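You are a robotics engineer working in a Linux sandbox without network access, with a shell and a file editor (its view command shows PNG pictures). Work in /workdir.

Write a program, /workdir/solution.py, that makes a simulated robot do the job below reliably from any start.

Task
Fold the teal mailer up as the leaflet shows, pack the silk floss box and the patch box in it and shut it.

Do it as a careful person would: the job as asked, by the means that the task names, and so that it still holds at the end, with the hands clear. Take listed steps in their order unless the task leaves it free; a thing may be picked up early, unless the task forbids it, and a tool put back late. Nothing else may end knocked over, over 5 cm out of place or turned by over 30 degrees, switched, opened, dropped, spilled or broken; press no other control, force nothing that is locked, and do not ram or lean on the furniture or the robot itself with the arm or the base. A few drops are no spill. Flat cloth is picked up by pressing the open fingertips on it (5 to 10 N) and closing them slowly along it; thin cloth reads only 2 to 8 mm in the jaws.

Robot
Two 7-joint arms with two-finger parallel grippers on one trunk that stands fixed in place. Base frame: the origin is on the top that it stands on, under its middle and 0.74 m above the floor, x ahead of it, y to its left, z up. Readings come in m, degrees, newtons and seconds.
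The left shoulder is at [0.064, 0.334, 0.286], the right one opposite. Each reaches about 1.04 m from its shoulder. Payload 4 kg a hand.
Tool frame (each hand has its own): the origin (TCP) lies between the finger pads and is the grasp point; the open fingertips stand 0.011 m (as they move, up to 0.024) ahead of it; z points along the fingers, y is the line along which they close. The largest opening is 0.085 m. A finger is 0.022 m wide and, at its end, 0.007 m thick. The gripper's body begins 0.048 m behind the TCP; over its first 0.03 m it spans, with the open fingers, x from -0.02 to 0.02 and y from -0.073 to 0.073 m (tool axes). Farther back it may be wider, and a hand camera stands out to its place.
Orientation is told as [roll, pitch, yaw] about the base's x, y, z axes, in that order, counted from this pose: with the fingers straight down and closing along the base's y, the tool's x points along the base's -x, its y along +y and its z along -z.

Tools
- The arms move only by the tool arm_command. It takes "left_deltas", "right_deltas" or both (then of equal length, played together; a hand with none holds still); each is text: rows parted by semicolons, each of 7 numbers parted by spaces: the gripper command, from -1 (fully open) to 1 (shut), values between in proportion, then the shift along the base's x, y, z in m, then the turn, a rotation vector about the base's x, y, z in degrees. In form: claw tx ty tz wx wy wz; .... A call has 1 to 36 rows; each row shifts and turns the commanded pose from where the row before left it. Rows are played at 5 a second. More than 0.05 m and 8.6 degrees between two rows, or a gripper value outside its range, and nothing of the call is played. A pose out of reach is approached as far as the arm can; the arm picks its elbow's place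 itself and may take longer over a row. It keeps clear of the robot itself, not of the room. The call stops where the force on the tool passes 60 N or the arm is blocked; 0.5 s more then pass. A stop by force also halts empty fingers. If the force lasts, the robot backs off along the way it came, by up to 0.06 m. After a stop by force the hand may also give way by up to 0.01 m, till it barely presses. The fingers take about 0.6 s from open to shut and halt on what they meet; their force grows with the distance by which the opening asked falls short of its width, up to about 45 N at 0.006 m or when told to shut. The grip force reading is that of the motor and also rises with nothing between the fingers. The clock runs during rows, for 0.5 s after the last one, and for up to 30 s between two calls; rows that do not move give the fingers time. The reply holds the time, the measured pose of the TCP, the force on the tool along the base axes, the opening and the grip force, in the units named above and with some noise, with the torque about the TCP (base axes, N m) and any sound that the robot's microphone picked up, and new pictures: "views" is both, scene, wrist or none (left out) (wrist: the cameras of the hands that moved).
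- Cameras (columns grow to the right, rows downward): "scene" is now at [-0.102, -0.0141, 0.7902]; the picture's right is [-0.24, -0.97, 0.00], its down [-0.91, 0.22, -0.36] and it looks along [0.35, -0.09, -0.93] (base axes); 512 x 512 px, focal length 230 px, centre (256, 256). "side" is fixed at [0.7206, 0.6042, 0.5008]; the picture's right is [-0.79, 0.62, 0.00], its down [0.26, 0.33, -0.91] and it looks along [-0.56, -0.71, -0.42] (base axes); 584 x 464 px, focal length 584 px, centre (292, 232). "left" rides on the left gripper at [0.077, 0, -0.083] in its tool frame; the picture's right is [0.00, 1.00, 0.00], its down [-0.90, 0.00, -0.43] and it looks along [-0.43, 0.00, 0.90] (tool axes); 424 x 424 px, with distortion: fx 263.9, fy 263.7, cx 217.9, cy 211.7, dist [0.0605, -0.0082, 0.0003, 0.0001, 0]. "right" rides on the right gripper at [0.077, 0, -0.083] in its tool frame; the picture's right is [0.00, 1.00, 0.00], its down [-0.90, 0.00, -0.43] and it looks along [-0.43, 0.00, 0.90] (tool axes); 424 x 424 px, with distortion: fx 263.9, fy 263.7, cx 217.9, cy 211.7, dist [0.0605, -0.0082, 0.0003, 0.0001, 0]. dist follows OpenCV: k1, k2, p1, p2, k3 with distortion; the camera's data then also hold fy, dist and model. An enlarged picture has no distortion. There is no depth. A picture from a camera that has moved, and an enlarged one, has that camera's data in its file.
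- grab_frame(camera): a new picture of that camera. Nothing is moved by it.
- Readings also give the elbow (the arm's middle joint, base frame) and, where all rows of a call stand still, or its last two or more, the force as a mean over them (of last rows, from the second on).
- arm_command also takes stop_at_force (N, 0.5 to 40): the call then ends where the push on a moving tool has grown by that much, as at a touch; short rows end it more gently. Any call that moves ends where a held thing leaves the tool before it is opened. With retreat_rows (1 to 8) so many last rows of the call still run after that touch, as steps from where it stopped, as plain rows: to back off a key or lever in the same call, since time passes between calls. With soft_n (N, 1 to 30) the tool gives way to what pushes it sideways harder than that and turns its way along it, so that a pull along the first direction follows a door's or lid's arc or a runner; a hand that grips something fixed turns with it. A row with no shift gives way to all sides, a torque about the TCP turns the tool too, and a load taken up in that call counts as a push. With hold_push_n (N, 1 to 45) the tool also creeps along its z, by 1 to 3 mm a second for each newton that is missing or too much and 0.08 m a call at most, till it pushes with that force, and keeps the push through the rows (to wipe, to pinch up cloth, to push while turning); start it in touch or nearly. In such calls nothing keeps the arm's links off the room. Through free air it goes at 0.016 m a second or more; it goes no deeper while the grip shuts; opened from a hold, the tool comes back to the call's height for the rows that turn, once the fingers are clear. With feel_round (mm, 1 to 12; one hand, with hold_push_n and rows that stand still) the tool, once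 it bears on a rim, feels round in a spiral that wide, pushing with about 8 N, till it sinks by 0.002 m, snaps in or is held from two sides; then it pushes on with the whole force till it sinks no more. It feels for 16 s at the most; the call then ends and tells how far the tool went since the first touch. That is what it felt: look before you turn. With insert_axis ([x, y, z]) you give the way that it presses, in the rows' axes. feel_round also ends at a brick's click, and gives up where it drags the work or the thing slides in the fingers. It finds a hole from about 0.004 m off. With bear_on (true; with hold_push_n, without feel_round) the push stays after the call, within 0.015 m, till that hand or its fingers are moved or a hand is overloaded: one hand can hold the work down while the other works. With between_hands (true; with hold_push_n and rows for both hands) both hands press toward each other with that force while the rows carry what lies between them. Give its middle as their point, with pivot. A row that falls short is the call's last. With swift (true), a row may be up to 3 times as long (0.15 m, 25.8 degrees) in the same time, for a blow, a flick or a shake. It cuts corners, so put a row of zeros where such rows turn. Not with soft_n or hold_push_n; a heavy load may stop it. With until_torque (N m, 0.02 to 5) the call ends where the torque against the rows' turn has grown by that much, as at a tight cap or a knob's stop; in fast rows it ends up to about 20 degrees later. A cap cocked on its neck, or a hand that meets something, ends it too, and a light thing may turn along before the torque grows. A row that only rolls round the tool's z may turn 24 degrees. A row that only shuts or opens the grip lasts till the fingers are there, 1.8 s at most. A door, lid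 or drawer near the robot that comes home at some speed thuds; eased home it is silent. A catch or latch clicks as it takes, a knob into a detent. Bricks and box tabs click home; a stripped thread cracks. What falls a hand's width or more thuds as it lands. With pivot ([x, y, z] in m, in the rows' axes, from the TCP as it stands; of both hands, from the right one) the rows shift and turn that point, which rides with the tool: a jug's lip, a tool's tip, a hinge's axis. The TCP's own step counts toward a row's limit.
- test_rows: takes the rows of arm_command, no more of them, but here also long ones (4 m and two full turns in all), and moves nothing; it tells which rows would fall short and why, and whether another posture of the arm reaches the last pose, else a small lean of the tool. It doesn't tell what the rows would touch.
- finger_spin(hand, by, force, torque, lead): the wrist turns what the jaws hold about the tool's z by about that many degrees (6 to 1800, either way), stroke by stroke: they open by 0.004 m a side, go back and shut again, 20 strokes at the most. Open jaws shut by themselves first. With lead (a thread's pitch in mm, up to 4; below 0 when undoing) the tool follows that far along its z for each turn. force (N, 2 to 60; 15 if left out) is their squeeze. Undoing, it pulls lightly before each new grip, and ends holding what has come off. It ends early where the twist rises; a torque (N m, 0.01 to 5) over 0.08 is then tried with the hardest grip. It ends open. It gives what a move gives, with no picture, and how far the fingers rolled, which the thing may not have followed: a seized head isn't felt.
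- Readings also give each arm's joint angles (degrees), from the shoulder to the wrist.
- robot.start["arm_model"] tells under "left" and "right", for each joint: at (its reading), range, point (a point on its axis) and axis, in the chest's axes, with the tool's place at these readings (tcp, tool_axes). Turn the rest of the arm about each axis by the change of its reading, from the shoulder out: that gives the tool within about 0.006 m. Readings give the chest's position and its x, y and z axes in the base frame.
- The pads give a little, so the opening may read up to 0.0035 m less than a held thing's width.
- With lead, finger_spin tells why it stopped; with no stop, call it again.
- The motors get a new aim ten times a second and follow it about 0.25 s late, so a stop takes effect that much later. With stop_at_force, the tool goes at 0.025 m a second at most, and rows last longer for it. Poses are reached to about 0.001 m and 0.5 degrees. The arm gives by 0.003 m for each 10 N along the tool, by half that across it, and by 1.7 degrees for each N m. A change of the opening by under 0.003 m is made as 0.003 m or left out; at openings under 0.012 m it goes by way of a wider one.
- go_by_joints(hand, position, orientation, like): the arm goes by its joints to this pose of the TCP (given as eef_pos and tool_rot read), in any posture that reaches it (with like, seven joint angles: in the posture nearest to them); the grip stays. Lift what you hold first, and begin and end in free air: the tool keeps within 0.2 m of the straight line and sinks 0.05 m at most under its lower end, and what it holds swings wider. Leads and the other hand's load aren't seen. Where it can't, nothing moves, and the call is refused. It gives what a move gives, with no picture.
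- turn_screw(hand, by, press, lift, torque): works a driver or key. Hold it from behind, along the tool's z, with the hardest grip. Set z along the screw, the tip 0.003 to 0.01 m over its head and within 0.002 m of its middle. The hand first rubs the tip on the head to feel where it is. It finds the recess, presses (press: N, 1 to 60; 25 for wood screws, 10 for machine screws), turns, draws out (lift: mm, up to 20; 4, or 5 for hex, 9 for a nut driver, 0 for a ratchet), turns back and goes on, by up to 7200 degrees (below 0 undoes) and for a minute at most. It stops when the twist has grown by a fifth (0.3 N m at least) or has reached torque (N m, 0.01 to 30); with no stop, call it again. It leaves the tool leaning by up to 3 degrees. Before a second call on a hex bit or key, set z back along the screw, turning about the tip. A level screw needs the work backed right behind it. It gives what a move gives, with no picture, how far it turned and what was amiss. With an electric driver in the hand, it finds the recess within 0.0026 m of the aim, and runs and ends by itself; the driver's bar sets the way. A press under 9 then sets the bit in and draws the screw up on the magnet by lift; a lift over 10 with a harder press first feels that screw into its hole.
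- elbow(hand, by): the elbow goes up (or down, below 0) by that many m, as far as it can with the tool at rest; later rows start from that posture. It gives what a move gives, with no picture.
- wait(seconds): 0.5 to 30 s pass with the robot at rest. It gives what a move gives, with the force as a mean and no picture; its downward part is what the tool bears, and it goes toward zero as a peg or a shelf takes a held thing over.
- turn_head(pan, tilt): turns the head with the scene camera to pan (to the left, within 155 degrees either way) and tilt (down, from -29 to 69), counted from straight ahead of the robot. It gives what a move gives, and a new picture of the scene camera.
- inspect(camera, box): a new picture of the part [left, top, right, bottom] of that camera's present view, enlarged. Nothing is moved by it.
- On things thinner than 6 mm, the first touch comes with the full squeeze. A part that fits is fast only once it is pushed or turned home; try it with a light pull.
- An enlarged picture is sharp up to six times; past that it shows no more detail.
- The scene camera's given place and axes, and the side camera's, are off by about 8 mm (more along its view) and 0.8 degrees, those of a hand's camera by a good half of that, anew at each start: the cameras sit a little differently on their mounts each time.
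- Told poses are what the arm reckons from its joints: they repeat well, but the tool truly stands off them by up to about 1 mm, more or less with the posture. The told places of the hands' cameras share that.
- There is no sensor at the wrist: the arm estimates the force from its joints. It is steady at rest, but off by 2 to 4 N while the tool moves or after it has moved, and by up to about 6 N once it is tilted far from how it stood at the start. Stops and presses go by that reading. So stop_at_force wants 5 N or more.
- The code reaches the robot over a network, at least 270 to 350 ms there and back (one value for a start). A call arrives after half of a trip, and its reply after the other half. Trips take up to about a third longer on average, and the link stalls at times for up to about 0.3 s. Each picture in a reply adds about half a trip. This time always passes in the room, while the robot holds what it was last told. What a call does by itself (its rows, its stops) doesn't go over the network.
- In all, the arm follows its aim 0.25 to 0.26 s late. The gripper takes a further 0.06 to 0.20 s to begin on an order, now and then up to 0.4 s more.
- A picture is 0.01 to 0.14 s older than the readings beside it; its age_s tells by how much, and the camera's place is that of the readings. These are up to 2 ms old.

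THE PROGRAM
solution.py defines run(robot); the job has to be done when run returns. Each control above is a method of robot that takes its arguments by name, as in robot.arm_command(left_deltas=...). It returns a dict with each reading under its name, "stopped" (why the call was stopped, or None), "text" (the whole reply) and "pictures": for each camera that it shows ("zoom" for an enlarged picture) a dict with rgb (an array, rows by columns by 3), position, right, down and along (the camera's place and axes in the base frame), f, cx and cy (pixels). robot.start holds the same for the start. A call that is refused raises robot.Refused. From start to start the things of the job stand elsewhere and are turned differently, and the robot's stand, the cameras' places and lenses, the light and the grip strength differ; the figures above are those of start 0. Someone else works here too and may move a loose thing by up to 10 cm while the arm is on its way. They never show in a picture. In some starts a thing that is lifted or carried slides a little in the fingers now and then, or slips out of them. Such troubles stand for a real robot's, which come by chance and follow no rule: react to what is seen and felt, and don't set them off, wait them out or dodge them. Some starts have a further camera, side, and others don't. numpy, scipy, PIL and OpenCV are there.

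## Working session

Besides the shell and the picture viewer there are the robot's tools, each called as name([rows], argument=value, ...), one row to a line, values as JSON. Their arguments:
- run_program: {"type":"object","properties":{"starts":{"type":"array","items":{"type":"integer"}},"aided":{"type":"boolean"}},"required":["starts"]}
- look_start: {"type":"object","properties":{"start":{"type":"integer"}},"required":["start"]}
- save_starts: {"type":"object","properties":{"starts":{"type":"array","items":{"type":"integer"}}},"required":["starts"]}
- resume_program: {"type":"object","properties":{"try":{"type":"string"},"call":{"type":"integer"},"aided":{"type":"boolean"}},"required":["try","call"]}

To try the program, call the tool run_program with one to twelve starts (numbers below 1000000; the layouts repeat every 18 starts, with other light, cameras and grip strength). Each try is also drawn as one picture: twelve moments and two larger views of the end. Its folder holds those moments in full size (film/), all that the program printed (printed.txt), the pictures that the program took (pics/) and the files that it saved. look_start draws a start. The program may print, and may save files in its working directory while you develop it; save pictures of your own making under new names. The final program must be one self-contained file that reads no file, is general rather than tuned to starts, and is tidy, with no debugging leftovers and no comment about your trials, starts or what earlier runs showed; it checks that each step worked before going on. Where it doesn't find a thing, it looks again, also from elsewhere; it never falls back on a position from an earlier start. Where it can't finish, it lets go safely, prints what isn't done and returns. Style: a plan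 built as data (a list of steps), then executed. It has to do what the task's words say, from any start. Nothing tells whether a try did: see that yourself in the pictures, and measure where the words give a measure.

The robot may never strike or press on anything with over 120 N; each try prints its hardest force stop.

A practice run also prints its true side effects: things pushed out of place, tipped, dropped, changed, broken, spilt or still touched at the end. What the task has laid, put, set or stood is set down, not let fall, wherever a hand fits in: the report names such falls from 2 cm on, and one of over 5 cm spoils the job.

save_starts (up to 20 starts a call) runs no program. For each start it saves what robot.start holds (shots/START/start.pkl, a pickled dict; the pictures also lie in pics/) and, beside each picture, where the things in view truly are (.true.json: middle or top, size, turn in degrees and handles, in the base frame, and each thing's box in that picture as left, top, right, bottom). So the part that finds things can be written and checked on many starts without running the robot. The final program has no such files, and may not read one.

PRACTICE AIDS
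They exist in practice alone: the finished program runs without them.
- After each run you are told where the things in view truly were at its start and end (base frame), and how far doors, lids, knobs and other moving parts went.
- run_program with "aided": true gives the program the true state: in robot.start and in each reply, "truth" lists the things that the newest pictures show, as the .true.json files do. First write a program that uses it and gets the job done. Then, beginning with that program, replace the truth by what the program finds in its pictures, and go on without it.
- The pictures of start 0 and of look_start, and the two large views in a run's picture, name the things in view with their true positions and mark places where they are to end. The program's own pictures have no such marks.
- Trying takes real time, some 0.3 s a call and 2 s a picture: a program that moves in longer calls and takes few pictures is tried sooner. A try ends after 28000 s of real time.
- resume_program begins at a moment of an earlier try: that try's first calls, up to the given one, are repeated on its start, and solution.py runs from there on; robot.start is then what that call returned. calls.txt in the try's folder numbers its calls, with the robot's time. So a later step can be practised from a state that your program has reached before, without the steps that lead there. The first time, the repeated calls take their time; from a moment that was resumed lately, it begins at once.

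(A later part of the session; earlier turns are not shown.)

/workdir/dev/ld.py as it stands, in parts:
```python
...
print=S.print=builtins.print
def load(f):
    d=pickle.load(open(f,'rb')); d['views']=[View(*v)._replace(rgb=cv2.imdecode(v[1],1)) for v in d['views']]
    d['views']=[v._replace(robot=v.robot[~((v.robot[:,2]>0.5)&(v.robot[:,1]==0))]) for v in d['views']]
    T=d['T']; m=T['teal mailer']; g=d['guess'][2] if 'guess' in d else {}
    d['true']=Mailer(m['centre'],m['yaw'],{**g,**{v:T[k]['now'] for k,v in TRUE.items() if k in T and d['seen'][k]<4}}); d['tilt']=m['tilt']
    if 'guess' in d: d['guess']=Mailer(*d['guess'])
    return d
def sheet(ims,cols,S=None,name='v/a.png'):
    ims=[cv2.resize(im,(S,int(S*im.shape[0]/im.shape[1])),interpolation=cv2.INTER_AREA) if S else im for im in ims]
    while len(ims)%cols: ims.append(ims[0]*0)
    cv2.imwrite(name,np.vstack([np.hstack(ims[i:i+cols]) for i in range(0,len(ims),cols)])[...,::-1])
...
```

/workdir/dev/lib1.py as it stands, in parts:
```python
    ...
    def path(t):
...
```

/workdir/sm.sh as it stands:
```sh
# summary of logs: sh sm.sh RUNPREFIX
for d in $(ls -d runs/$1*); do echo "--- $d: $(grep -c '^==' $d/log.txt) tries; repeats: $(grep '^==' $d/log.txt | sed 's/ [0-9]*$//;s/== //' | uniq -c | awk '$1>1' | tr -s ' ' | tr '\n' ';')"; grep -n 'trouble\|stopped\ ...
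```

run_program(starts=[36,41,43,46,48,37], aided=true)

```text
start 36: the program ran to its end; ended at 1368 s after 554 calls; force stops 0; side effects: none; picture: runs/096_start36/film.png
truly, at the start (base frame, m): teal mailer middle [0.137, -0.084, 0.002], turned 110.0 degrees; silk floss box middle [0.19, -0.372, 0.008], turned -155.0 degrees; teal mailer inside top [0.134, -0.085, 0.003], turned 110.0 degrees; patch box middle [0.172, 0.259, 0.008], turned 173.0 degrees; teal mailer front wall middle [0.208, -0.058, 0.002], turned to 0.0 degrees (shut 90.0, open 0.0); teal mailer right front ear middle [0.172, 0.036, 0.002], turned to -0.0 degrees (shut 90.0, open 0.0); teal mailer left front ear middle [0.242, -0.152, 0.002], turned to -0.0 degrees (shut 90.0, open 0.0); teal mailer right outer wall middle [0.098, 0.021, 0.002], turned to -0.0 degrees (shut 90.0, open 0.0); teal mailer left outer wall middle [0.176, -0.189, 0.002], turned to -0.0 degrees (shut 90.0, open 0.0); teal mailer right wall top middle [0.087, 0.051, 0.002], turned to -0.0 degrees (shut 90.0, open 0.0); teal mailer left wall top middle [0.187, -0.219, 0.002], turned to -0.0 degrees (shut 90.0, open 0.0); teal mailer right inner wall middle [0.077, 0.08, 0.002], turned to -0.0 degrees (shut 90.0, open 0.0); teal mailer left inner wall middle [0.198, -0.248, 0.002], turned to -0.0 degrees (shut 90.0, open 0.0); teal mailer back wall middle [0.066, -0.11, 0.002], turned to -0.0 degrees (shut 90.0, open 0.0); teal mailer right back ear middle [0.033, -0.016, 0.002], turned to 0.0 degrees (shut 90.0, open 0.0); teal mailer left back ear middle [0.102, -0.204, 0.002], turned to 0.0 degrees (shut 90.0, open 0.0)
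truly, at the end (base frame, m): teal mailer middle [0.19, 0.063, 0.002], turned 63.0 degrees; silk floss box middle [0.189, 0.059, 0.011], turned -119.0 degrees; teal mailer inside top [0.187, 0.064, 0.003], turned 63.0 degrees; patch box middle [0.19, 0.063, 0.027], turned -118.0 degrees; teal mailer right wall top middle [0.227, 0.134, 0.058], turned to 94.4 degrees (shut 90.0, open 0.0); teal mailer right lid wing middle [0.22, 0.124, 0.036], turned to 101.1 degrees (shut 90.0, open 0.0); teal mailer right outer wall middle [0.229, 0.137, 0.03], turned to 89.5 degrees (shut 90.0, open 0.0); teal mailer right inner wall middle [0.225, 0.13, 0.03], turned to 84.8 degrees (shut 90.0, open 0.0); teal mailer right front ear middle [0.251, 0.121, 0.029], turned to 89.4 degrees (shut 90.0, open 0.0); teal mailer lid middle [0.19, 0.063, 0.056], turned to 91.5 degrees (shut 90.0, open 0.0); teal mailer right back ear middle [0.204, 0.146, 0.028], turned to 89.4 degrees (shut 90.0, open 0.0); teal mailer front wall middle [0.233, 0.04, 0.03], turned to 89.2 degrees (shut 90.0, open 0.0); teal mailer tuck flap middle [0.23, 0.042, 0.029], turned to 88.0 degrees (shut 90.0, open 0.0); teal mailer back wall middle [0.149, 0.084, 0.03], turned to 91.2 degrees (shut 90.0, open 0.0); teal mailer left wall top middle [0.153, -0.009, 0.058], turned to 94.1 degrees (shut 90.0, open 0.0); teal mailer left front ear middle [0.177, -0.021, 0.029], turned to 89.4 degrees (shut 90.0, open 0.0)
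truly, parts that move: teal mailer front wall turns from 90 (shut) to 0 (open) degrees: 0 at the start, 0 to 150.5 on the way, 89.2 at the end; teal mailer right front ear turns from 90 (shut) to 0 (open) degrees: -0 at the start, -43.6 to 172 on the way, 89.4 at the end; teal mailer left front ear turns from 90 (shut) to 0 (open) degrees: -0 at the start, -43.6 to 161.5 on the way, 89.4 at the end; teal mailer right outer wall turns from 90 (shut) to 0 (open) degrees: -0 at the start, -0.1 to 90.5 on the way, 89.5 at the end; teal mailer left outer wall turns from 90 (shut) to 0 (open) degrees: -0 at the start, -4.5 to 90.5 on the way, 89.5 at the end; teal mailer right wall top turns from 90 (shut) to 0 (open) degrees: -0 at the start, -0 to 95.1 on the way, 94.4 at the end; teal mailer left wall top turns from 90 (shut) to 0 (open) degrees: -0 at the start, -1 to 94.7 on the way, 94.1 at the end; teal mailer right inner wall turns from 90 (shut) to 0 (open) degrees: -0 at the start, -0 to 108.8 on the way, 84.8 at the end

start 41: the program ran to its end; ended at 613 s after 274 calls; force stops 0; side effects: none; picture: runs/096_start41/film.png
truly, at the start (base frame, m): teal mailer middle [0.117, 0.184, 0.002], turned 10.0 degrees; silk floss box middle [0.107, 0.622, 0.008], turned 160.0 degrees; teal mailer inside top [0.116, 0.188, 0.003], turned 10.0 degrees; patch box middle [0.063, -0.111, 0.008], turned 91.0 degrees; mailer leaflet middle [0.489, 0.185, 0.133], turned -88.0 degrees; teal mailer right front ear middle [0.229, 0.128, 0.002], turned to -0.0 degrees (shut 90.0, open 0.0); teal mailer right inner wall middle [0.289, 0.214, 0.002], turned to -0.0 degrees (shut 90.0, open 0.0); teal mailer right wall top middle [0.259, 0.208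, 0.002], turned to -0.0 degrees (shut 90.0, open 0.0); teal mailer right outer wall middle [0.227, 0.203, 0.002], turned to -0.0 degrees (shut 90.0, open 0.0); ribbon reel middle [0.59, 0.029, 0.531], turned -96.0 degrees; teal mailer front wall middle [0.13, 0.109, 0.002], turned to 0.0 degrees (shut 90.0, open 0.0); teal mailer right back ear middle [0.203, 0.274, 0.002], turned to 0.0 degrees (shut 90.0, open 0.0); ribbon reel middle [0.59, 0.221, 0.531], turned -90.0 degrees; teal mailer back wall middle [0.104, 0.259, 0.002], turned to -0.0 degrees (shut 90.0, open 0.0); teal mailer left front ear middle [0.031, 0.093, 0.002], turned to -0.0 degrees (shut 90.0, open 0.0); teal mailer right lid wing middle [0.183, 0.348, 0.002], turned to 0.0 degrees (shut 90.0, open 0.0)
truly, at the end (base frame, m): teal mailer middle [0.148, -0.146, 0.002], turned -37.0 degrees; silk floss box middle [0.107, 0.622, 0.008], turned 160.0 degrees; teal mailer inside top [0.151, -0.143, 0.003], turned -37.0 degrees; patch box middle [0.179, -0.392, 0.008], turned -135.0 degrees; mailer leaflet middle [0.489, 0.185, 0.133], turned -88.0 degrees; teal mailer right outer wall middle [0.237, -0.214, 0.002], turned to -0.0 degrees (shut 90.0, open 0.0); teal mailer right back ear middle [0.273, -0.148, 0.002], turned to 0.2 degrees (shut 90.0, open 0.0); teal mailer right wall top middle [0.263, -0.233, 0.002], turned to 0.0 degrees (shut 90.0, open 0.0); teal mailer right inner wall middle [0.287, -0.252, 0.002], turned to 0.0 degrees (shut 90.0, open 0.0); teal mailer right front ear middle [0.183, -0.266, 0.002], turned to 0.2 degrees (shut 90.0, open 0.0); teal mailer right lid wing middle [0.313, -0.083, 0.002], turned to 0.2 degrees (shut 90.0, open 0.0); teal mailer back wall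 middle [0.195, -0.085, 0.002], turned to -0.0 degrees (shut 90.0, open 0.0); teal mailer tuck flap middle [0.283, 0.03, 0.002], turned to 0.2 degrees (shut 90.0, open 0.0); teal mailer lid middle [0.24, -0.026, 0.002], turned to -0.0 degrees (shut 90.0, open 0.0); teal mailer front wall middle [0.102, -0.206, 0.002], turned to 0.0 degrees (shut 90.0, open 0.0); teal mailer left lid wing middle [0.167, 0.03, 0.002], turned to 0.0 degrees (shut 90.0, open 0.0)
truly, parts that move: teal mailer right front ear turns from 90 (shut) to 0 (open) degrees: -0 at the start, -0 to 0.2 on the way, 0.2 at the end; teal mailer right inner wall turns from 90 (shut) to 0 (open) degrees: -0 at the start, -0 to -0 on the way, 0 at the end; teal mailer right wall top turns from 90 (shut) to 0 (open) degrees: -0 at the start, -0 to -0 on the way, 0 at the end; teal mailer right outer wall turns from 90 (shut) to 0 (open) degrees: -0 at the start, -0 to -0 on the way, -0 at the end; teal mailer front wall turns from 90 (shut) to 0 (open) degrees: 0 at the start, 0 to 0 on the way, 0 at the end; teal mailer right back ear turns from 90 (shut) to 0 (open) degrees: 0 at the start, 0 to 0.2 on the way, 0.2 at the end; teal mailer back wall turns from 90 (shut) to 0 (open) degrees: -0 at the start, -0 to -0 on the way, -0 at the end; teal mailer left front ear turns from 90 (shut) to 0 (open) degrees: -0 at the start, -0 to 0.1 on the way, 0.1 at the end

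start 43: the program ran to its end; ended at 1583 s after 605 calls; force stops 0; side effects: none; picture: runs/096_start43/film.png
truly, at the start (base frame, m): teal mailer middle [0.111, -0.161, 0.002], turned 72.0 degrees; silk floss box middle [0.073, 0.225, 0.008], turned 5.0 degrees; teal mailer inside top [0.107, -0.159, 0.003], turned 72.0 degrees; patch box middle [0.114, -0.582, 0.008], turned -88.0 degrees; ribbon reel middle [0.59, -0.179, 0.531], turned -90.0 degrees; teal mailer right front ear middle [0.213, -0.088, 0.002], turned to -0.0 degrees (shut 90.0, open 0.0); mailer leaflet middle [0.507, -0.281, 0.133], turned -88.0 degrees; teal mailer right inner wall middle [0.164, 0.006, 0.002], turned to -0.0 degrees (shut 90.0, open 0.0); teal mailer right wall top middle [0.155, -0.023, 0.002], turned to -0.0 degrees (shut 90.0, open 0.0); teal mailer right outer wall middle [0.145, -0.054, 0.002], turned to -0.0 degrees (shut 90.0, open 0.0); teal mailer front wall middle [0.183, -0.184, 0.002], turned to 0.0 degrees (shut 90.0, open 0.0); bead pot middle [0.573, 0.19, 0.031], turned -83.0 degrees; teal mailer right back ear middle [0.071, -0.042, 0.002], turned to 0.0 degrees (shut 90.0, open 0.0)
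truly, at the end (base frame, m): teal mailer middle [0.188, -0.059, 0.002], turned 122.0 degrees; silk floss box middle [0.188, -0.058, 0.011], turned 120.0 degrees; teal mailer inside top [0.185, -0.061, 0.003], turned 122.0 degrees; patch box middle [0.186, -0.059, 0.027], turned 122.0 degrees; teal mailer left wall top middle [0.231, -0.127, 0.058], turned to 94.3 degrees (shut 90.0, open 0.0); teal mailer left lid wing middle [0.223, -0.117, 0.036], turned to 101.1 degrees (shut 90.0, open 0.0); teal mailer left outer wall middle [0.232, -0.13, 0.03], turned to 89.5 degrees (shut 90.0, open 0.0); teal mailer left inner wall middle [0.229, -0.124, 0.03], turned to 84.9 degrees (shut 90.0, open 0.0); teal mailer left front ear middle [0.254, -0.112, 0.029], turned to 89.4 degrees (shut 90.0, open 0.0); teal mailer left back ear middle [0.208, -0.141, 0.028], turned to 89.4 degrees (shut 90.0, open 0.0); teal mailer lid middle [0.188, -0.059, 0.056], turned to 91.5 degrees (shut 90.0, open 0.0); teal mailer back wall middle [0.148, -0.084, 0.03], turned to 91.2 degrees (shut 90.0, open 0.0); teal mailer front wall middle [0.229, -0.033, 0.03], turned to 89.2 degrees (shut 90.0, open 0.0); teal mailer tuck flap middle [0.226, -0.035, 0.029], turned to 88.0 degrees (shut 90.0, open 0.0); teal mailer right wall top middle [0.146, 0.009, 0.058], turned to 94.4 degrees (shut 90.0, open 0.0); mailer leaflet middle [0.507, -0.281, 0.133], turned -88.0 degrees
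truly, parts that move: teal mailer right front ear turns from 90 (shut) to 0 (open) degrees: -0 at the start, -21.4 to 163.6 on the way, 89.4 at the end; teal mailer right inner wall turns from 90 (shut) to 0 (open) degrees: -0 at the start, -0 to 110.4 on the way, 84.9 at the end; teal mailer right wall top turns from 90 (shut) to 0 (open) degrees: -0 at the start, -1 to 94.7 on the way, 94.4 at the end; teal mailer right outer wall turns from 90 (shut) to 0 (open) degrees: -0 at the start, -6.2 to 90.7 on the way, 89.5 at the end; teal mailer front wall turns from 90 (shut) to 0 (open) degrees: 0 at the start, -0.1 to 145.8 on the way, 89.2 at the end; teal mailer right back ear turns from 90 (shut) to 0 (open) degrees: 0 at the start, -25.5 to 163.6 on the way, 89.4 at the end; teal mailer left front ear turns from 90 (shut) to 0 (open) degrees: -0 at the start, -21.4 to 172 on the way, 89.4 at the end; teal mailer back wall turns from 90 (shut) to 0 (open) degrees: -0 at the start, -0.1 to 146.9 on the way, 91.2 at the end

start 46: the program ran to its end; ended at 1452 s after 574 calls; force stops 0; side effects: none; picture: runs/096_start46/film.png
truly, at the start (base frame, m): teal mailer middle [0.195, -0.257, 0.002], turned 112.0 degrees; silk floss box middle [0.138, -0.594, 0.008], turned 169.0 degrees; teal mailer inside top [0.191, -0.259, 0.003], turned 112.0 degrees; patch box middle [0.246, -0.01, 0.008], turned 79.0 degrees; teal mailer front wall middle [0.265, -0.229, 0.002], turned to 0.0 degrees (shut 90.0, open 0.0); teal mailer right front ear middle [0.225, -0.136, 0.002], turned to -0.0 degrees (shut 90.0, open 0.0); sequin pot middle [-0.318, -0.76, 0.031], turned 76.0 degrees
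truly, at the end (base frame, m): teal mailer middle [0.193, 0.061, 0.002], turned 63.0 degrees; silk floss box middle [0.194, 0.06, 0.011], turned -119.0 degrees; teal mailer inside top [0.19, 0.063, 0.003], turned 63.0 degrees; patch box middle [0.192, 0.059, 0.027], turned -117.0 degrees; teal mailer right wall top middle [0.23, 0.132, 0.058], turned to 94.3 degrees (shut 90.0, open 0.0); teal mailer right lid wing middle [0.223, 0.122, 0.036], turned to 101.0 degrees (shut 90.0, open 0.0); teal mailer right outer wall middle [0.231, 0.135, 0.03], turned to 89.5 degrees (shut 90.0, open 0.0); teal mailer right inner wall middle [0.228, 0.129, 0.03], turned to 85.0 degrees (shut 90.0, open 0.0); teal mailer right front ear middle [0.254, 0.12, 0.029], turned to 89.4 degrees (shut 90.0, open 0.0); teal mailer lid middle [0.193, 0.061, 0.056], turned to 91.5 degrees (shut 90.0, open 0.0); teal mailer right back ear middle [0.206, 0.144, 0.028], turned to 89.4 degrees (shut 90.0, open 0.0); teal mailer front wall middle [0.236, 0.039, 0.03], turned to 89.2 degrees (shut 90.0, open 0.0); teal mailer tuck flap middle [0.234, 0.041, 0.029], turned to 88.0 degrees (shut 90.0, open 0.0); teal mailer back wall middle [0.152, 0.082, 0.03], turned to 91.2 degrees (shut 90.0, open 0.0); teal mailer left wall top middle [0.157, -0.011, 0.058], turned to 94.4 degrees (shut 90.0, open 0.0); teal mailer left front ear middle [0.182, -0.023, 0.029], turned to 89.4 degrees (shut 90.0, open 0.0)
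truly, parts that move: teal mailer front wall turns from 90 (shut) to 0 (open) degrees: 0 at the start, 0 to 150.4 on the way, 89.2 at the end; teal mailer right front ear turns from 90 (shut) to 0 (open) degrees: -0 at the start, -43.5 to 172 on the way, 89.4 at the end; teal mailer right outer wall turns from 90 (shut) to 0 (open) degrees: -0 at the start, -0.1 to 90.6 on the way, 89.5 at the end; teal mailer right wall top turns from 90 (shut) to 0 (open) degrees: -0 at the start, -0 to 95.2 on the way, 94.3 at the end; teal mailer right inner wall turns from 90 (shut) to 0 (open) degrees: -0 at the start, -0.1 to 109.1 on the way, 85 at the end; teal mailer left front ear turns from 90 (shut) to 0 (open) degrees: -0 at the start, -43.5 to 159.9 on the way, 89.4 at the end; teal mailer right back ear turns from 90 (shut) to 0 (open) degrees: 0 at the start, -25.4 to 163.2 on the way, 89.4 at the end; teal mailer back wall turns from 90 (shut) to 0 (open) degrees: -0 at the start, -0.1 to 146.9 on the way, 91.2 at the end

start 48: the program ran to its end; ended at 231 s after 99 calls; force stops 0; side effects: none; picture: runs/096_start48/film.png
truly, at the start (base frame, m): teal mailer middle [0.161, -0.068, 0.002], turned -121.0 degrees; silk floss box middle [0.189, 0.223, 0.008], turned -108.0 degrees; teal mailer inside top [0.164, -0.07, 0.003], turned -121.0 degrees; patch box middle [0.171, -0.306, 0.008], turned -159.0 degrees; mailer leaflet middle [0.521, -0.097, 0.133], turned -93.0 degrees; teal mailer left lid wing middle [0.337, -0.065, 0.002], turned to 0.0 degrees (shut 90.0, open 0.0); teal mailer left back ear middle [0.276, -0.02, 0.002], turned to 0.0 degrees (shut 90.0, open 0.0); teal mailer left inner wall middle [0.25, 0.082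, 0.002], turned to -0.0 degrees (shut 90.0, open 0.0); ribbon reel middle [0.59, -0.271, 0.531], turned -96.0 degrees; teal mailer left wall top middle [0.234, 0.056, 0.002], turned to -0.0 degrees (shut 90.0, open 0.0); teal mailer left outer wall middle [0.218, 0.028, 0.002], turned to -0.0 degrees (shut 90.0, open 0.0); teal mailer lid middle [0.29, -0.145, 0.002], turned to -0.0 degrees (shut 90.0, open 0.0); carded pouch middle [0.531, -0.582, 0.026], turned -87.0 degrees; teal mailer back wall middle [0.226, -0.107, 0.002], turned to -0.0 degrees (shut 90.0, open 0.0); teal mailer tuck flap middle [0.351, -0.181, 0.002], turned to -0.0 degrees (shut 90.0, open 0.0); carded pouch middle [0.531, -0.581, 0.009], turned -91.0 degrees
truly, at the end (base frame, m): teal mailer middle [0.161, -0.068, 0.002], turned -121.0 degrees; silk floss box middle [0.176, -0.563, 0.008], turned -107.0 degrees; teal mailer inside top [0.164, -0.07, 0.003], turned -121.0 degrees; patch box middle [0.089, -0.308, 0.008], turned -165.0 degrees; teal mailer right lid wing middle [0.243, -0.224, 0.002], turned to 0.0 degrees (shut 90.0, open 0.0); teal mailer lid middle [0.29, -0.145, 0.002], turned to -0.0 degrees (shut 90.0, open 0.0); teal mailer tuck flap middle [0.351, -0.181, 0.002], turned to -0.0 degrees (shut 90.0, open 0.0); teal mailer back wall middle [0.226, -0.107, 0.002], turned to -0.0 degrees (shut 90.0, open 0.0); teal mailer right back ear middle [0.173, -0.192, 0.002], turned to 0.0 degrees (shut 90.0, open 0.0); teal mailer left inner wall middle [0.25, 0.082, 0.002], turned to -0.0 degrees (shut 90.0, open 0.0); teal mailer left wall top middle [0.234, 0.056, 0.002], turned to -0.0 degrees (shut 90.0, open 0.0); teal mailer left lid wing middle [0.337, -0.065, 0.002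], turned to 0.0 degrees (shut 90.0, open 0.0); mailer leaflet middle [0.521, -0.097, 0.133], turned -93.0 degrees; teal mailer right outer wall middle [0.103, -0.164, 0.002], turned to -0.0 degrees (shut 90.0, open 0.0); teal mailer left outer wall middle [0.218, 0.028, 0.002], turned to -0.0 degrees (shut 90.0, open 0.0); teal mailer left back ear middle [0.276, -0.02, 0.002], turned to 0.0 degrees (shut 90.0, open 0.0)
truly, parts that move: teal mailer left lid wing turns from 90 (shut) to 0 (open) degrees: 0 at the start, 0 to 0 on the way, 0 at the end; teal mailer left back ear turns from 90 (shut) to 0 (open) degrees: 0 at the start, 0 to 0 on the way, 0 at the end; teal mailer left inner wall turns from 90 (shut) to 0 (open) degrees: -0 at the start, -0 to -0 on the way, -0 at the end; teal mailer left wall top turns from 90 (shut) to 0 (open) degrees: -0 at the start, -0 to -0 on the way, -0 at the end; teal mailer left outer wall turns from 90 (shut) to 0 (open) degrees: -0 at the start, -0 to -0 on the way, -0 at the end; teal mailer lid turns from 90 (shut) to 0 (open) degrees: -0 at the start, -0 to -0 on the way, -0 at the end; teal mailer back wall turns from 90 (shut) to 0 (open) degrees: -0 at the start, -0 to -0 on the way, -0 at the end; teal mailer tuck flap turns from 90 (shut) to 0 (open) degrees: -0 at the start, -0 to -0 on the way, -0 at the end

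start 37: the program ran to its end; ended at 1485 s after 598 calls; force stops 0; side effects: none; picture: runs/096_start37/film.png
truly, at the start (base frame, m): teal mailer middle [0.194, -0.116, 0.002], turned -154.0 degrees; silk floss box middle [0.138, -0.557, 0.008], turned 18.0 degrees; teal mailer inside top [0.196, -0.119, 0.003], turned -154.0 degrees; patch box middle [0.18, 0.09, 0.008], turned 57.0 degrees; teal mailer left inner wall middle [0.351, -0.039, 0.002], turned to -0.0 degrees (shut 90.0, open 0.0); teal mailer left wall top middle [0.323, -0.053, 0.002], turned to -0.0 degrees (shut 90.0, open 0.0); teal mailer left outer wall middle [0.295, -0.067, 0.002], turned to -0.0 degrees (shut 90.0, open 0.0); teal mailer left front ear middle [0.252, -0.005, 0.002], turned to -0.0 degrees (shut 90.0, open 0.0); teal mailer left back ear middle [0.317, -0.138, 0.002], turned to 0.0 degrees (shut 90.0, open 0.0); teal mailer left lid wing middle [0.344, -0.21, 0.002], turned to 0.0 degrees (shut 90.0, open 0.0); teal mailer front wall middle [0.161, -0.048, 0.002], turned to 0.0 degrees (shut 90.0, open 0.0); teal mailer back wall middle [0.228, -0.184, 0.002], turned to -0.0 degrees (shut 90.0, open 0.0); teal mailer lid middle [0.261, -0.251, 0.002], turned to -0.0 degrees (shut 90.0, open 0.0); teal mailer tuck flap middle [0.292, -0.314, 0.002], turned to -0.0 degrees (shut 90.0, open 0.0); teal mailer right front ear middle [0.071, -0.093, 0.002], turned to -0.0 degrees (shut 90.0, open 0.0); teal mailer right back ear middle [0.137, -0.227, 0.002], turned to 0.0 degrees (shut 90.0, open 0.0)
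truly, at the end (base frame, m): teal mailer middle [0.192, 0.058, 0.002], turned 63.0 degrees; silk floss box middle [0.191, 0.053, 0.011], turned 62.0 degrees; teal mailer inside top [0.189, 0.06, 0.003], turned 63.0 degrees; patch box middle [0.191, 0.057, 0.027], turned 63.0 degrees; teal mailer right wall top middle [0.229, 0.129, 0.058], turned to 94.3 degrees (shut 90.0, open 0.0); teal mailer right lid wing middle [0.222, 0.119, 0.036], turned to 101.1 degrees (shut 90.0, open 0.0); teal mailer right outer wall middle [0.23, 0.132, 0.03], turned to 89.5 degrees (shut 90.0, open 0.0); teal mailer right inner wall middle [0.227, 0.126, 0.03], turned to 85.0 degrees (shut 90.0, open 0.0); teal mailer right front ear middle [0.253, 0.117, 0.029], turned to 89.4 degrees (shut 90.0, open 0.0); teal mailer right back ear middle [0.205, 0.141, 0.028], turned to 89.4 degrees (shut 90.0, open 0.0); teal mailer lid middle [0.192, 0.058, 0.056], turned to 91.5 degrees (shut 90.0, open 0.0); teal mailer front wall middle [0.235, 0.036, 0.03], turned to 89.2 degrees (shut 90.0, open 0.0); teal mailer tuck flap middle [0.232, 0.038, 0.029], turned to 88.0 degrees (shut 90.0, open 0.0); teal mailer back wall middle [0.15, 0.079, 0.03], turned to 91.3 degrees (shut 90.0, open 0.0); teal mailer left wall top middle [0.156, -0.014, 0.058], turned to 94.5 degrees (shut 90.0, open 0.0); teal mailer left front ear middle [0.18, -0.026, 0.029], turned to 89.4 degrees (shut 90.0, open 0.0)
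truly, parts that move: teal mailer left inner wall turns from 90 (shut) to 0 (open) degrees: -0 at the start, -0 to 109.4 on the way, 84.7 at the end; teal mailer left wall top turns from 90 (shut) to 0 (open) degrees: -0 at the start, -1 to 94.8 on the way, 94.5 at the end; teal mailer left outer wall turns from 90 (shut) to 0 (open) degrees: -0 at the start, -5.9 to 90.5 on the way, 89.5 at the end; teal mailer left front ear turns from 90 (shut) to 0 (open) degrees: -0 at the start, -44.2 to 162.3 on the way, 89.4 at the end; teal mailer left back ear turns from 90 (shut) to 0 (open) degrees: 0 at the start, -23 to 163 on the way, 89.4 at the end; teal mailer left lid wing turns from 90 (shut) to 0 (open) degrees: 0 at the start, 0 to 172 on the way, 100.8 at the end; teal mailer front wall turns from 90 (shut) to 0 (open) degrees: 0 at the start, 0 to 150.6 on the way, 89.2 at the end; teal mailer back wall turns from 90 (shut) to 0 (open) degrees: -0 at the start, -0 to 146.1 on the way, 91.3 at the end
```

```bash
cd /workdir && sh sm.sh 096 150 10; for d in runs/096*; do tail -1 $d/log.txt; done
```

```text
--- runs/096_start36: 29 tries; repeats:  4 slide the blank within reach of both hands; 2 fold a front ear in; 2 fold a wing of the lid in;
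107:   ! 356 ['heard: click']
122:   ! 418 ['heard: click']
--- runs/096_start37: 32 tries; repeats:  5 slide the blank within reach of both hands; 3 fold a front ear in; 2 fold a wing of the lid in; 2 pack the patch box;
2:PLACE 0 [ 0.1945 -0.1136] -150 (array([ 0.1954, -0.1096]), -154, 'err [1.4 6.4] 0.5 ')
116:   ! 386 ['heard: click']
131:   ! 448 ['heard: click']
176:   ! 556 ['heard: thud', 'stopped in row 5 (right hand): the held thing left the tool; the commanded pose is now the measured one']
178:trouble with the step 'pack the patch box': the right hand was stopped: stopped in row 5 (right hand): the held thing left the tool; the commanded
--- runs/096_start41: 25 tries; repeats:  24 slide the blank within reach of both hands;
9:   fits silk floss box [(array([0.107, 0.621, 0.008]), np.float64(1.0), np.float64(0.96)), (array([0.107, 0.622, 0.008]), np.float64(1.0), np.float6
98:stopped: it did not work in 24 tries; not done: slide the blank within reach of both hands, lift the tuck flap, swing the lid up, crease the back w
--- runs/096_start43: 33 tries; repeats:  7 slide the blank within reach of both hands; 2 fold a front ear in; 2 fold a wing of the lid in; 2 pack the patch box;
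2:PLACE 0 [ 0.1056 -0.163 ] 70 (array([ 0.1036, -0.1606]), 72, 'err [-7.4  0.4] 0.5 ')
121:   ! 397 ['heard: click']
140:   ! 461 ['heard: click']
183:trouble with the step 'pack the patch box': the patch box is not in the hand
--- runs/096_start46: 31 tries; repeats:  6 slide the blank within reach of both hands; 2 fold a front ear in; 2 fold a wing of the lid in;
2:PLACE 0 [ 0.1994 -0.2667] 110 (array([ 0.1977, -0.2611]), 113, 'err [ 2.7 -4.1] 0.7 ')
9:   fits patch box [(array([ 0.246, -0.012,  0.008]), np.float64(1.0), np.float64(0.97)), (array([ 0.436, -0.805,  0.008]), np.float64(1.0), np.float
26:PLACE 9 [ 0.1765 -0.1455] 137 (array([ 0.1787, -0.1491]), 136, 'err [ 1.7 -4.1] -1.0 ')
109:   ! 371 ['heard: click']
124:   ! 433 ['heard: click']
--- runs/096_start48: 7 tries; repeats:  6 clear the patch box out of the way;
16:   ! 37 ['heard: thud', 'stopped in row 13 (right hand): the held thing left the tool; the commanded pose is now the measured one']
17:trouble with the step 'clear the silk floss box out of the way': the right hand was stopped: stopped in row 13 (right hand): the held thing left th
24:trouble with the step 'clear the patch box out of the way': the patch box is not in the hand
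26:   fits patch box [(array([ 0.086, -0.309,  0.008]), np.float64(1.0), np.float64(0.76))]
28:   fits patch box [(array([ 0.086, -0.313,  0.008]), np.float64(1.0), np.float64(0.48))]
30:   fits patch box [(array([ 0.088, -0.314,  0.008]), np.float64(1.0), np.float64(0.5))]
32:   fits patch box [(array([ 0.087, -0.312,  0.008]), np.float64(1.0), np.float64(0.52))]
34:   fits patch box []
38:   fits patch box [(array([ 0.086, -0.269,  0.008]), np.float64(1.0), np.float64(0.63))]
40:   fits patch box []
the mailer is folded, packed and shut
the mailer is folded, packed and shut
stopped: it did not work in 24 tries; not done: slide the blank within reach of both hands, lift the tuck flap, swing the lid up, crease the back wall, lift the front wall, crease the front wall, fold a back ear in, fold a front ear in, fold a back ear in, fold a front ear in, fold a back ear in, fold a front ear in, stand the front wall straight, stand the back wall straight, lift an inner wall, raise a side wall, roll a side wall in and lock it, fold a back ear in, fold a front ear in, stand the front wall straight, stand the back wall straight, lift an inner wall, raise a side wall, roll a side wall in and lock it, fold a wing of the lid in, fold a wing of the lid in, crease the tuck flap, pack the silk floss box, pack the patch box, shut the lid
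the mailer is folded, packed and shut
the mailer is folded, packed and shut
stopped: it did not work in 6 tries; not done: clear the patch box out of the way, slide the blank within reach of both hands, lift the tuck flap, swing the lid up, crease the back wall, lift the front wall, crease the front wall, fold a back ear in, fold a front ear in, fold a back ear in, fold a front ear in, fold a back ear in, fold a front ear in, stand the front wall straight, stand the back wall straight, lift an inner wall, raise a side wall, roll a side wall in and lock it, fold a back ear in, fold a front ear in, stand the front wall straight, stand the back wall straight, lift an inner wall, raise a side wall, roll a side wall in and lock it, fold a wing of the lid in, fold a wing of the lid in, crease the tuck flap, pack the silk floss box, pack the patch box, shut the lid
```

```bash
cd /workdir && sed 's/np.float64//g;s/array//g' runs/096_start41/log.txt | tr -s ' ' | grep -v "^==" | cut -c1-170 | sed -n '3,36p;66,72p'; echo; sed 's/np.float64//g;s/array//g' runs/096_start48/log.txt | tr -s ' ' | cut -c1-190 | sed -n '8,62p'
```

```text
 RAISED left [0.1507 0.2468 0.6881] [0.1941, 0.2879, 0.6829]
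 ELBOW 19 right 0.071 [ 0.21 -0.07 0.59] [ 0.27 -0.1 0.57] [ 48. 48. -31. 50. -2. 91. -4.] [0.24 0.22 0.27] [-0.41 0.06 -0.91] roll -7 slack 23
 RAISED right [ 0.2081 -0.0744 0.5856] [0.2179, -0.0799, 0.5848]
 ELBOW 22 right 0.089 [ 0.22 -0.12 0.61] [ 0.3 -0.16 0.59] [ 36. 44. -36. 61. -6. 85. 145.] [0.26 0.17 0.28] [-0.48 0.16 -0.86] roll -160 slack 27
 RAISED right [ 0.2223 -0.1178 0.611 ] [0.2531, -0.14, 0.6079]
cal 7 err [ 0.9 -1.5] -0.1 [-4.6 -0.6 0.1 -0.08 0.2 0.63] [-1.4 0.7 -3.3 0.7 -0.13 -0.48] [ 3.2 3.9 -7.5 0.32 0.62 -0.18]
 fits silk floss box [(([0.107, 0.621, 0.008]), (1.0), (0.96)), (([0.107, 0.622, 0.008]), (1.0), (0.96))]
 box 1 s 3 (([0.107, 0.622, 0.008]), (([ 0.3, -0.5, 0. ]), (0.7), 0))
 box 2 p 3 (([ 0.066, -0.105, 0.008]), (([3.2, 6.2, 0. ]), (-0.8), 0))
[29 71s] surveyed: | [0.118 0.183] 10 err [ 0.9 -1.5] -0.1 
 UNTWIST right [ 13. -3. 57. 108. 3. 74. 43.] [-45. -0. 0. 106. 0. 74. 45.] [-20. -1. 25. 107. 1. 74. 44.] [ 0.0002 0. -0.0005] [ 0.2 0.4 -0.2]
 box 3 p 1 (([ 0.065, -0.111, 0.008]), (([2. , 0.4, 0. ]), (0.1), 0))
box patch box left [-0. 0.21 -0.98] [-0.15 -0.15 -0.98] [ 0.1698 -0.4003 0.0078]
 held 4 [-2.5 -0. 0. ] [0. 0. 0.] 0.94 true (([ 0.1, -0.4, -0.7]), 0, 0)
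[40 107s] down: | [0.117, 0.184, 0.002] 10 lag [ 0.7 -0. -0.4] gap 0.0517
 box 5 p 1 (([ 0.178, -0.391, 0.008]), (([-1.3, 1.4, 0. ]), (0.4), 0))
 UNTWIST left [ 4. -3. 48. 108. 2. 74. 43.] [-45. -1. 0. 107. 0. 74. 45.] [-30. -1. 15. 107. 0. 74. 45.] [ 0.0005 0.0001 -0.0004] [ 0. 0.1 -0. ]
[49 126s] done: | [0.118 0.182] 10 err [ 0.7 -2.1] -0.1 
PUSH right True 0.0 0.055 0.259 -0.966 0.114 0.0 0.0 0.11766192675723375 0.1818806020536931 9.94505425365702 0.151 0.109 10
[58 147s] done: | [0.148 0.119] 10 err [ 0.9 -1.3] 0.2 
 ELBOW 59 right 0.075 [ 0.12 -0.1 0.63] [ 0.19 -0.11 0.62] [ 61. 37. -23. 109. 22. 38. -33.] [0.16 0.08 0.07] [ 0. 0. -1.] roll 13 slack 24
 RAISED right [ 0.1165 -0.097 0.6317] [0.166, -0.1091, 0.6279]
PUSH right True 0.0 0.055 -0.259 -0.966 0.114 0.0 0.0 0.14785128961945374 0.11870058507901651 10.163922753852205 0.141 0.039 10
[68 169s] done: fe-=4 | [0.145 0.06 ] 8 err [ 1.2 -0.8] 0.3 
PUSH right False 0.03 0.2455 0.776 -0.631 0.17 32.0 0.0 0.1451882923488329 0.060177118981493166 8.306062212734616 0.134 -0.029 -22
[79 196s] done: fe-=6 | [0.143 0.011] -4 err [ 1. -1.4] -0.0 
PUSH right False 0.03 0.2455 0.776 -0.631 0.17 18.0 0.0 0.1429553332607484 0.010606098473542208 -4.003925189942379 0.113 -0.074 -35
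[93 228s] done: | [ 0.132 -0.03 ] -18 err [ 0.8 -0.4] -0.5 
 ELBOW 94 right 0.071 [ 0.17 -0.11 0.63] [ 0.24 -0.14 0.62] [ 49. 38. -21. 110. -6. 41. 1.] [0.15 0.05 0.07] [-0.31 0. -0.95] roll -19 slack 32
 RAISED right [ 0.1709 -0.1071 0.6251] [0.2079, -0.125, 0.623]
PUSH right True 0.0 0.055 0.5 -0.866 0.114 18.0 0.0 0.1317681242999211 -0.03042602475207176 -17.50309070317428 0.149 -0.109 -18
[103 257s] done: | [ 0.143 -0.099] -20 err [ 1. -0.8] 0.2 
PUSH right False -0.067 0.215 0.994 0.11 0.08 0.0 0.0 0.14295548016753246 -0.09875929962168938 -19.793410788932988 0.153 -0.116 -36
[112 275s] done: front=5 be+=6 t-=25 i-=13 | [ 0.157 -0.113] -36 err [0.9 0.3] -0.2 
[247 560s] done: front=6 be+=6 be-=5 t-=14 i-=-13 | [ 0.145 -0.144] -35 err [0.8 0.7] -0.3 front+6 be++6 
PUSH right True 0.0 0.055 0.5 0.866 0.014 0.0 0.0 0.14478014316146523 -0.14430579143066308 -35.265641137405396 0.154 -0.14 -35
[256 578s] done: front=6 be+=6 be-=5 t-=14 i-=-13 | [ 0.154 -0.139] -36 err [1.6 0.7] 0.1 front+6 be++6 
PUSH right True 0.0 0.055 -0.5 -0.866 0.014 0.0 0.0 0.15355666426439307 -0.13930461325211024 -35.91172553750661 0.144 -0.143 -36
[265 596s] done: front=6 be+=6 o+=4 be-=6 t-=14 i-=-14 | [ 0.147 -0.143] -35 err [1.7 0. ] 0.4 front+6 be++6 
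PUSH right False -0.067 0.215 0.933 0.36 0.015 0.0 0.0 0.14672616382075054 -0.14295281125440032 -34.61415495533643 0.149 -0.143 -38
[274 612s] done: front=6 be+=6 o+=4 be-=5 t-=14 i-=-14 | [ 0.15 -0.146] -37 err [1.8 0.5] -0.4 front+6 be++6 

 RAISED right [ 0.1443 -0.2558 0.6914] [0.1868, -0.299, 0.686]
cal 7 err [0.3 0.6] 0.2 [-0.2 -2.4 -4.2 0.36 0.1 -0.09] [ 3.8 -1. -7.4 -0.54 -0.21 0.01] [-0.3 1.6 -5.2 0.14 0.07 0.4 ]
 box 1 s 3 (([0.19 , 0.223, 0.008]), (([ 1. , -0.2, 0. ]), (1.7), 0))
 box 2 p 3 (([ 0.173, -0.305, 0.008]), (([2.4, 1. , 0. ]), (1.6), 0))
[29 76s] surveyed: | [ 0.161 -0.067] -121 err [0.3 0.6] 0.2 
== clear the silk floss box out of the way 29
 box 3 s 1 (([0.187, 0.227, 0.008]), (([-1.6, 4.1, 0. ]), (-0.2), 0))
box silk floss box right [ 0.06 0.2 -0.98] [ 0.06 0.2 -0.98] [ 0.1869 -0.5365 0.0078]
 ! 37 ['heard: thud', 'stopped in row 13 (right hand): the held thing left the tool; the commanded pose is now the measured one']
trouble with the step 'clear the silk floss box out of the way': the right hand was stopped: stopped in row 13 (right hand): the held thing left the tool; the commanded pose is now the measu
 box 5 s 3 (([ 0.178, -0.56 , 0.008]), (([1.8, 3.4, 0. ]), (1.1), 0))
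[44 120s] done: | [ 0.161 -0.067] -121 err [0.3 0.6] 0.3 
== clear the patch box out of the way 44
 box 6 p 1 (([ 0.163, -0.309, 0.008]), (([-7.6, -3.4, 0. ]), (0.3), 0))
 box 7 p 1 (([ 0.164, -0.309, 0.008]), (([-6.5, -2.8, 0. ]), (0.6), 0))
box patch box left [-0.19 -0.08 -0.98] [-0.19 -0.08 -0.98] [0.1935 0.4853 0.0078]
trouble with the step 'clear the patch box out of the way': the patch box is not in the hand
 UNTWIST left [ -2. -2. 42. 108. 2. 74. 44.] [-45. -1. 0. 107. -0. 74. 45.] [-19. -1. 25. 107. 0. 74. 44.] [ 0.001 -0.0006 0. ] [-0.1 -0. 0.1]
 fits patch box [(([ 0.086, -0.309, 0.008]), (1.0), (0.76))]
 box 9 p 3 None
 fits patch box [(([ 0.086, -0.313, 0.008]), (1.0), (0.48))]
 box 10 p 3 None
 fits patch box [(([ 0.088, -0.314, 0.008]), (1.0), (0.5))]
 box 11 p 3 None
 fits patch box [(([ 0.087, -0.312, 0.008]), (1.0), (0.52))]
 box 12 p 3 None
 fits patch box []
 box 13 p 1 None
 ELBOW 76 left 0.08 [0.03 0.53 0.65] [0.11 0.55 0.64] [-76. 32. 36. 86. -18. 106. 111.] [0.06 0.64 0.28] [ 0.23 -0.56 -0.8 ] roll 95 slack 15
 RAISED left [0.0312 0.5317 0.6539] [0.093, 0.543, 0.6469]
 fits patch box [(([ 0.086, -0.269, 0.008]), (1.0), (0.63))]
 box 14 p 1 None
 fits patch box []
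 box 15 p 1 None
 fits patch box [(([ 0.088, -0.315, 0.008]), (1.0), (0.82))]
 box 16 p 1 (([ 0.088, -0.315, 0.008]), (([-0.7, -6.8, 0. ]), (3.4), 0))
[82 196s] done: | [ 0.161 -0.067] -121 err [0.4 0.6] 0.2 
== clear the patch box out of the way 82
trouble with the step 'clear the patch box out of the way': no hand can reach the patch box
[87 205s] done: | [ 0.161 -0.067] -121 err [0.3 0.8] 0.2 
== clear the patch box out of the way 87
trouble with the step 'clear the patch box out of the way': no hand can reach the patch box
[90 205s] done: | [ 0.161 -0.067] -121 err [0.4 0.7] 0.2 
== clear the patch box out of the way 90
trouble with the step 'clear the patch box out of the way': no hand can reach the patch box
[93 205s] done: | [ 0.161 -0.067] -121 err [0.4 0.8] 0.2 
== clear the patch box out of the way 93
trouble with the step 'clear the patch box out of the way': no hand can reach the patch box
[96 205s] done: | [ 0.161 -0.067] -121 err [0.4 0.8] 0.2 
== clear the patch box out of the way 96
trouble with the step 'clear the patch box out of the way': no hand can reach the patch box
[99 205s] done: | [ 0.161 -0.067] -121 err [0.4 0.8] 0.2 
stopped: it did not work in 6 tries; not done: clear the patch box out of the way, slide the blank within reach of both hands, lift the tuck flap, swing the lid up, crease the back wall, lif
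```

```bash
cd /workdir && python3 - <<'E'
import sys; sys.path.insert(0,'dev')
from ld import *
ims=[]
for k in (2,6,7,9,16):
    d=load(glob.glob('runs/096_start48/d%03d*.pkl'%k)[0]); t=d['T']['patch box']; print(k,d['n'],d['seen']['patch box'],t['centre'],t['yaw'],t['tilt'])
    ims+=[v.rgb for v in d['views']][:(1 if k!=9 else 3)]
sheet(ims,4,450)
E
sed -n '44,62p' runs/096_start48/calls.txt | cut -c1-150
```

```text
2 29 0 [0.171, -0.306, 0.008] -159.0 0
6 47 0 [0.171, -0.306, 0.008] -159.0 0
7 49 0 [0.171, -0.306, 0.008] -159.0 0
9 60 0 [0.089, -0.308, 0.008] -165.0 0
16 82 0 [0.089, -0.308, 0.008] -165.0 0
44 121.8 s inspect
45 129.0 s arm_command
46 132.8 s arm_command
47 133.2 s inspect
48 134.5 s arm_command
49 134.9 s inspect
50 137.1 s arm_command
51 139.1 s arm_command
52 140.1 s arm_command
53 141.8 s arm_command
54 147.8 s arm_command
55 151.6 s go_by_joints
56 155.1 s arm_command
57 158.5 s arm_command
58 158.9 s inspect
59 159.4 s inspect
60 159.8 s inspect
61 164.0 s inspect
62 164.5 s inspect
```

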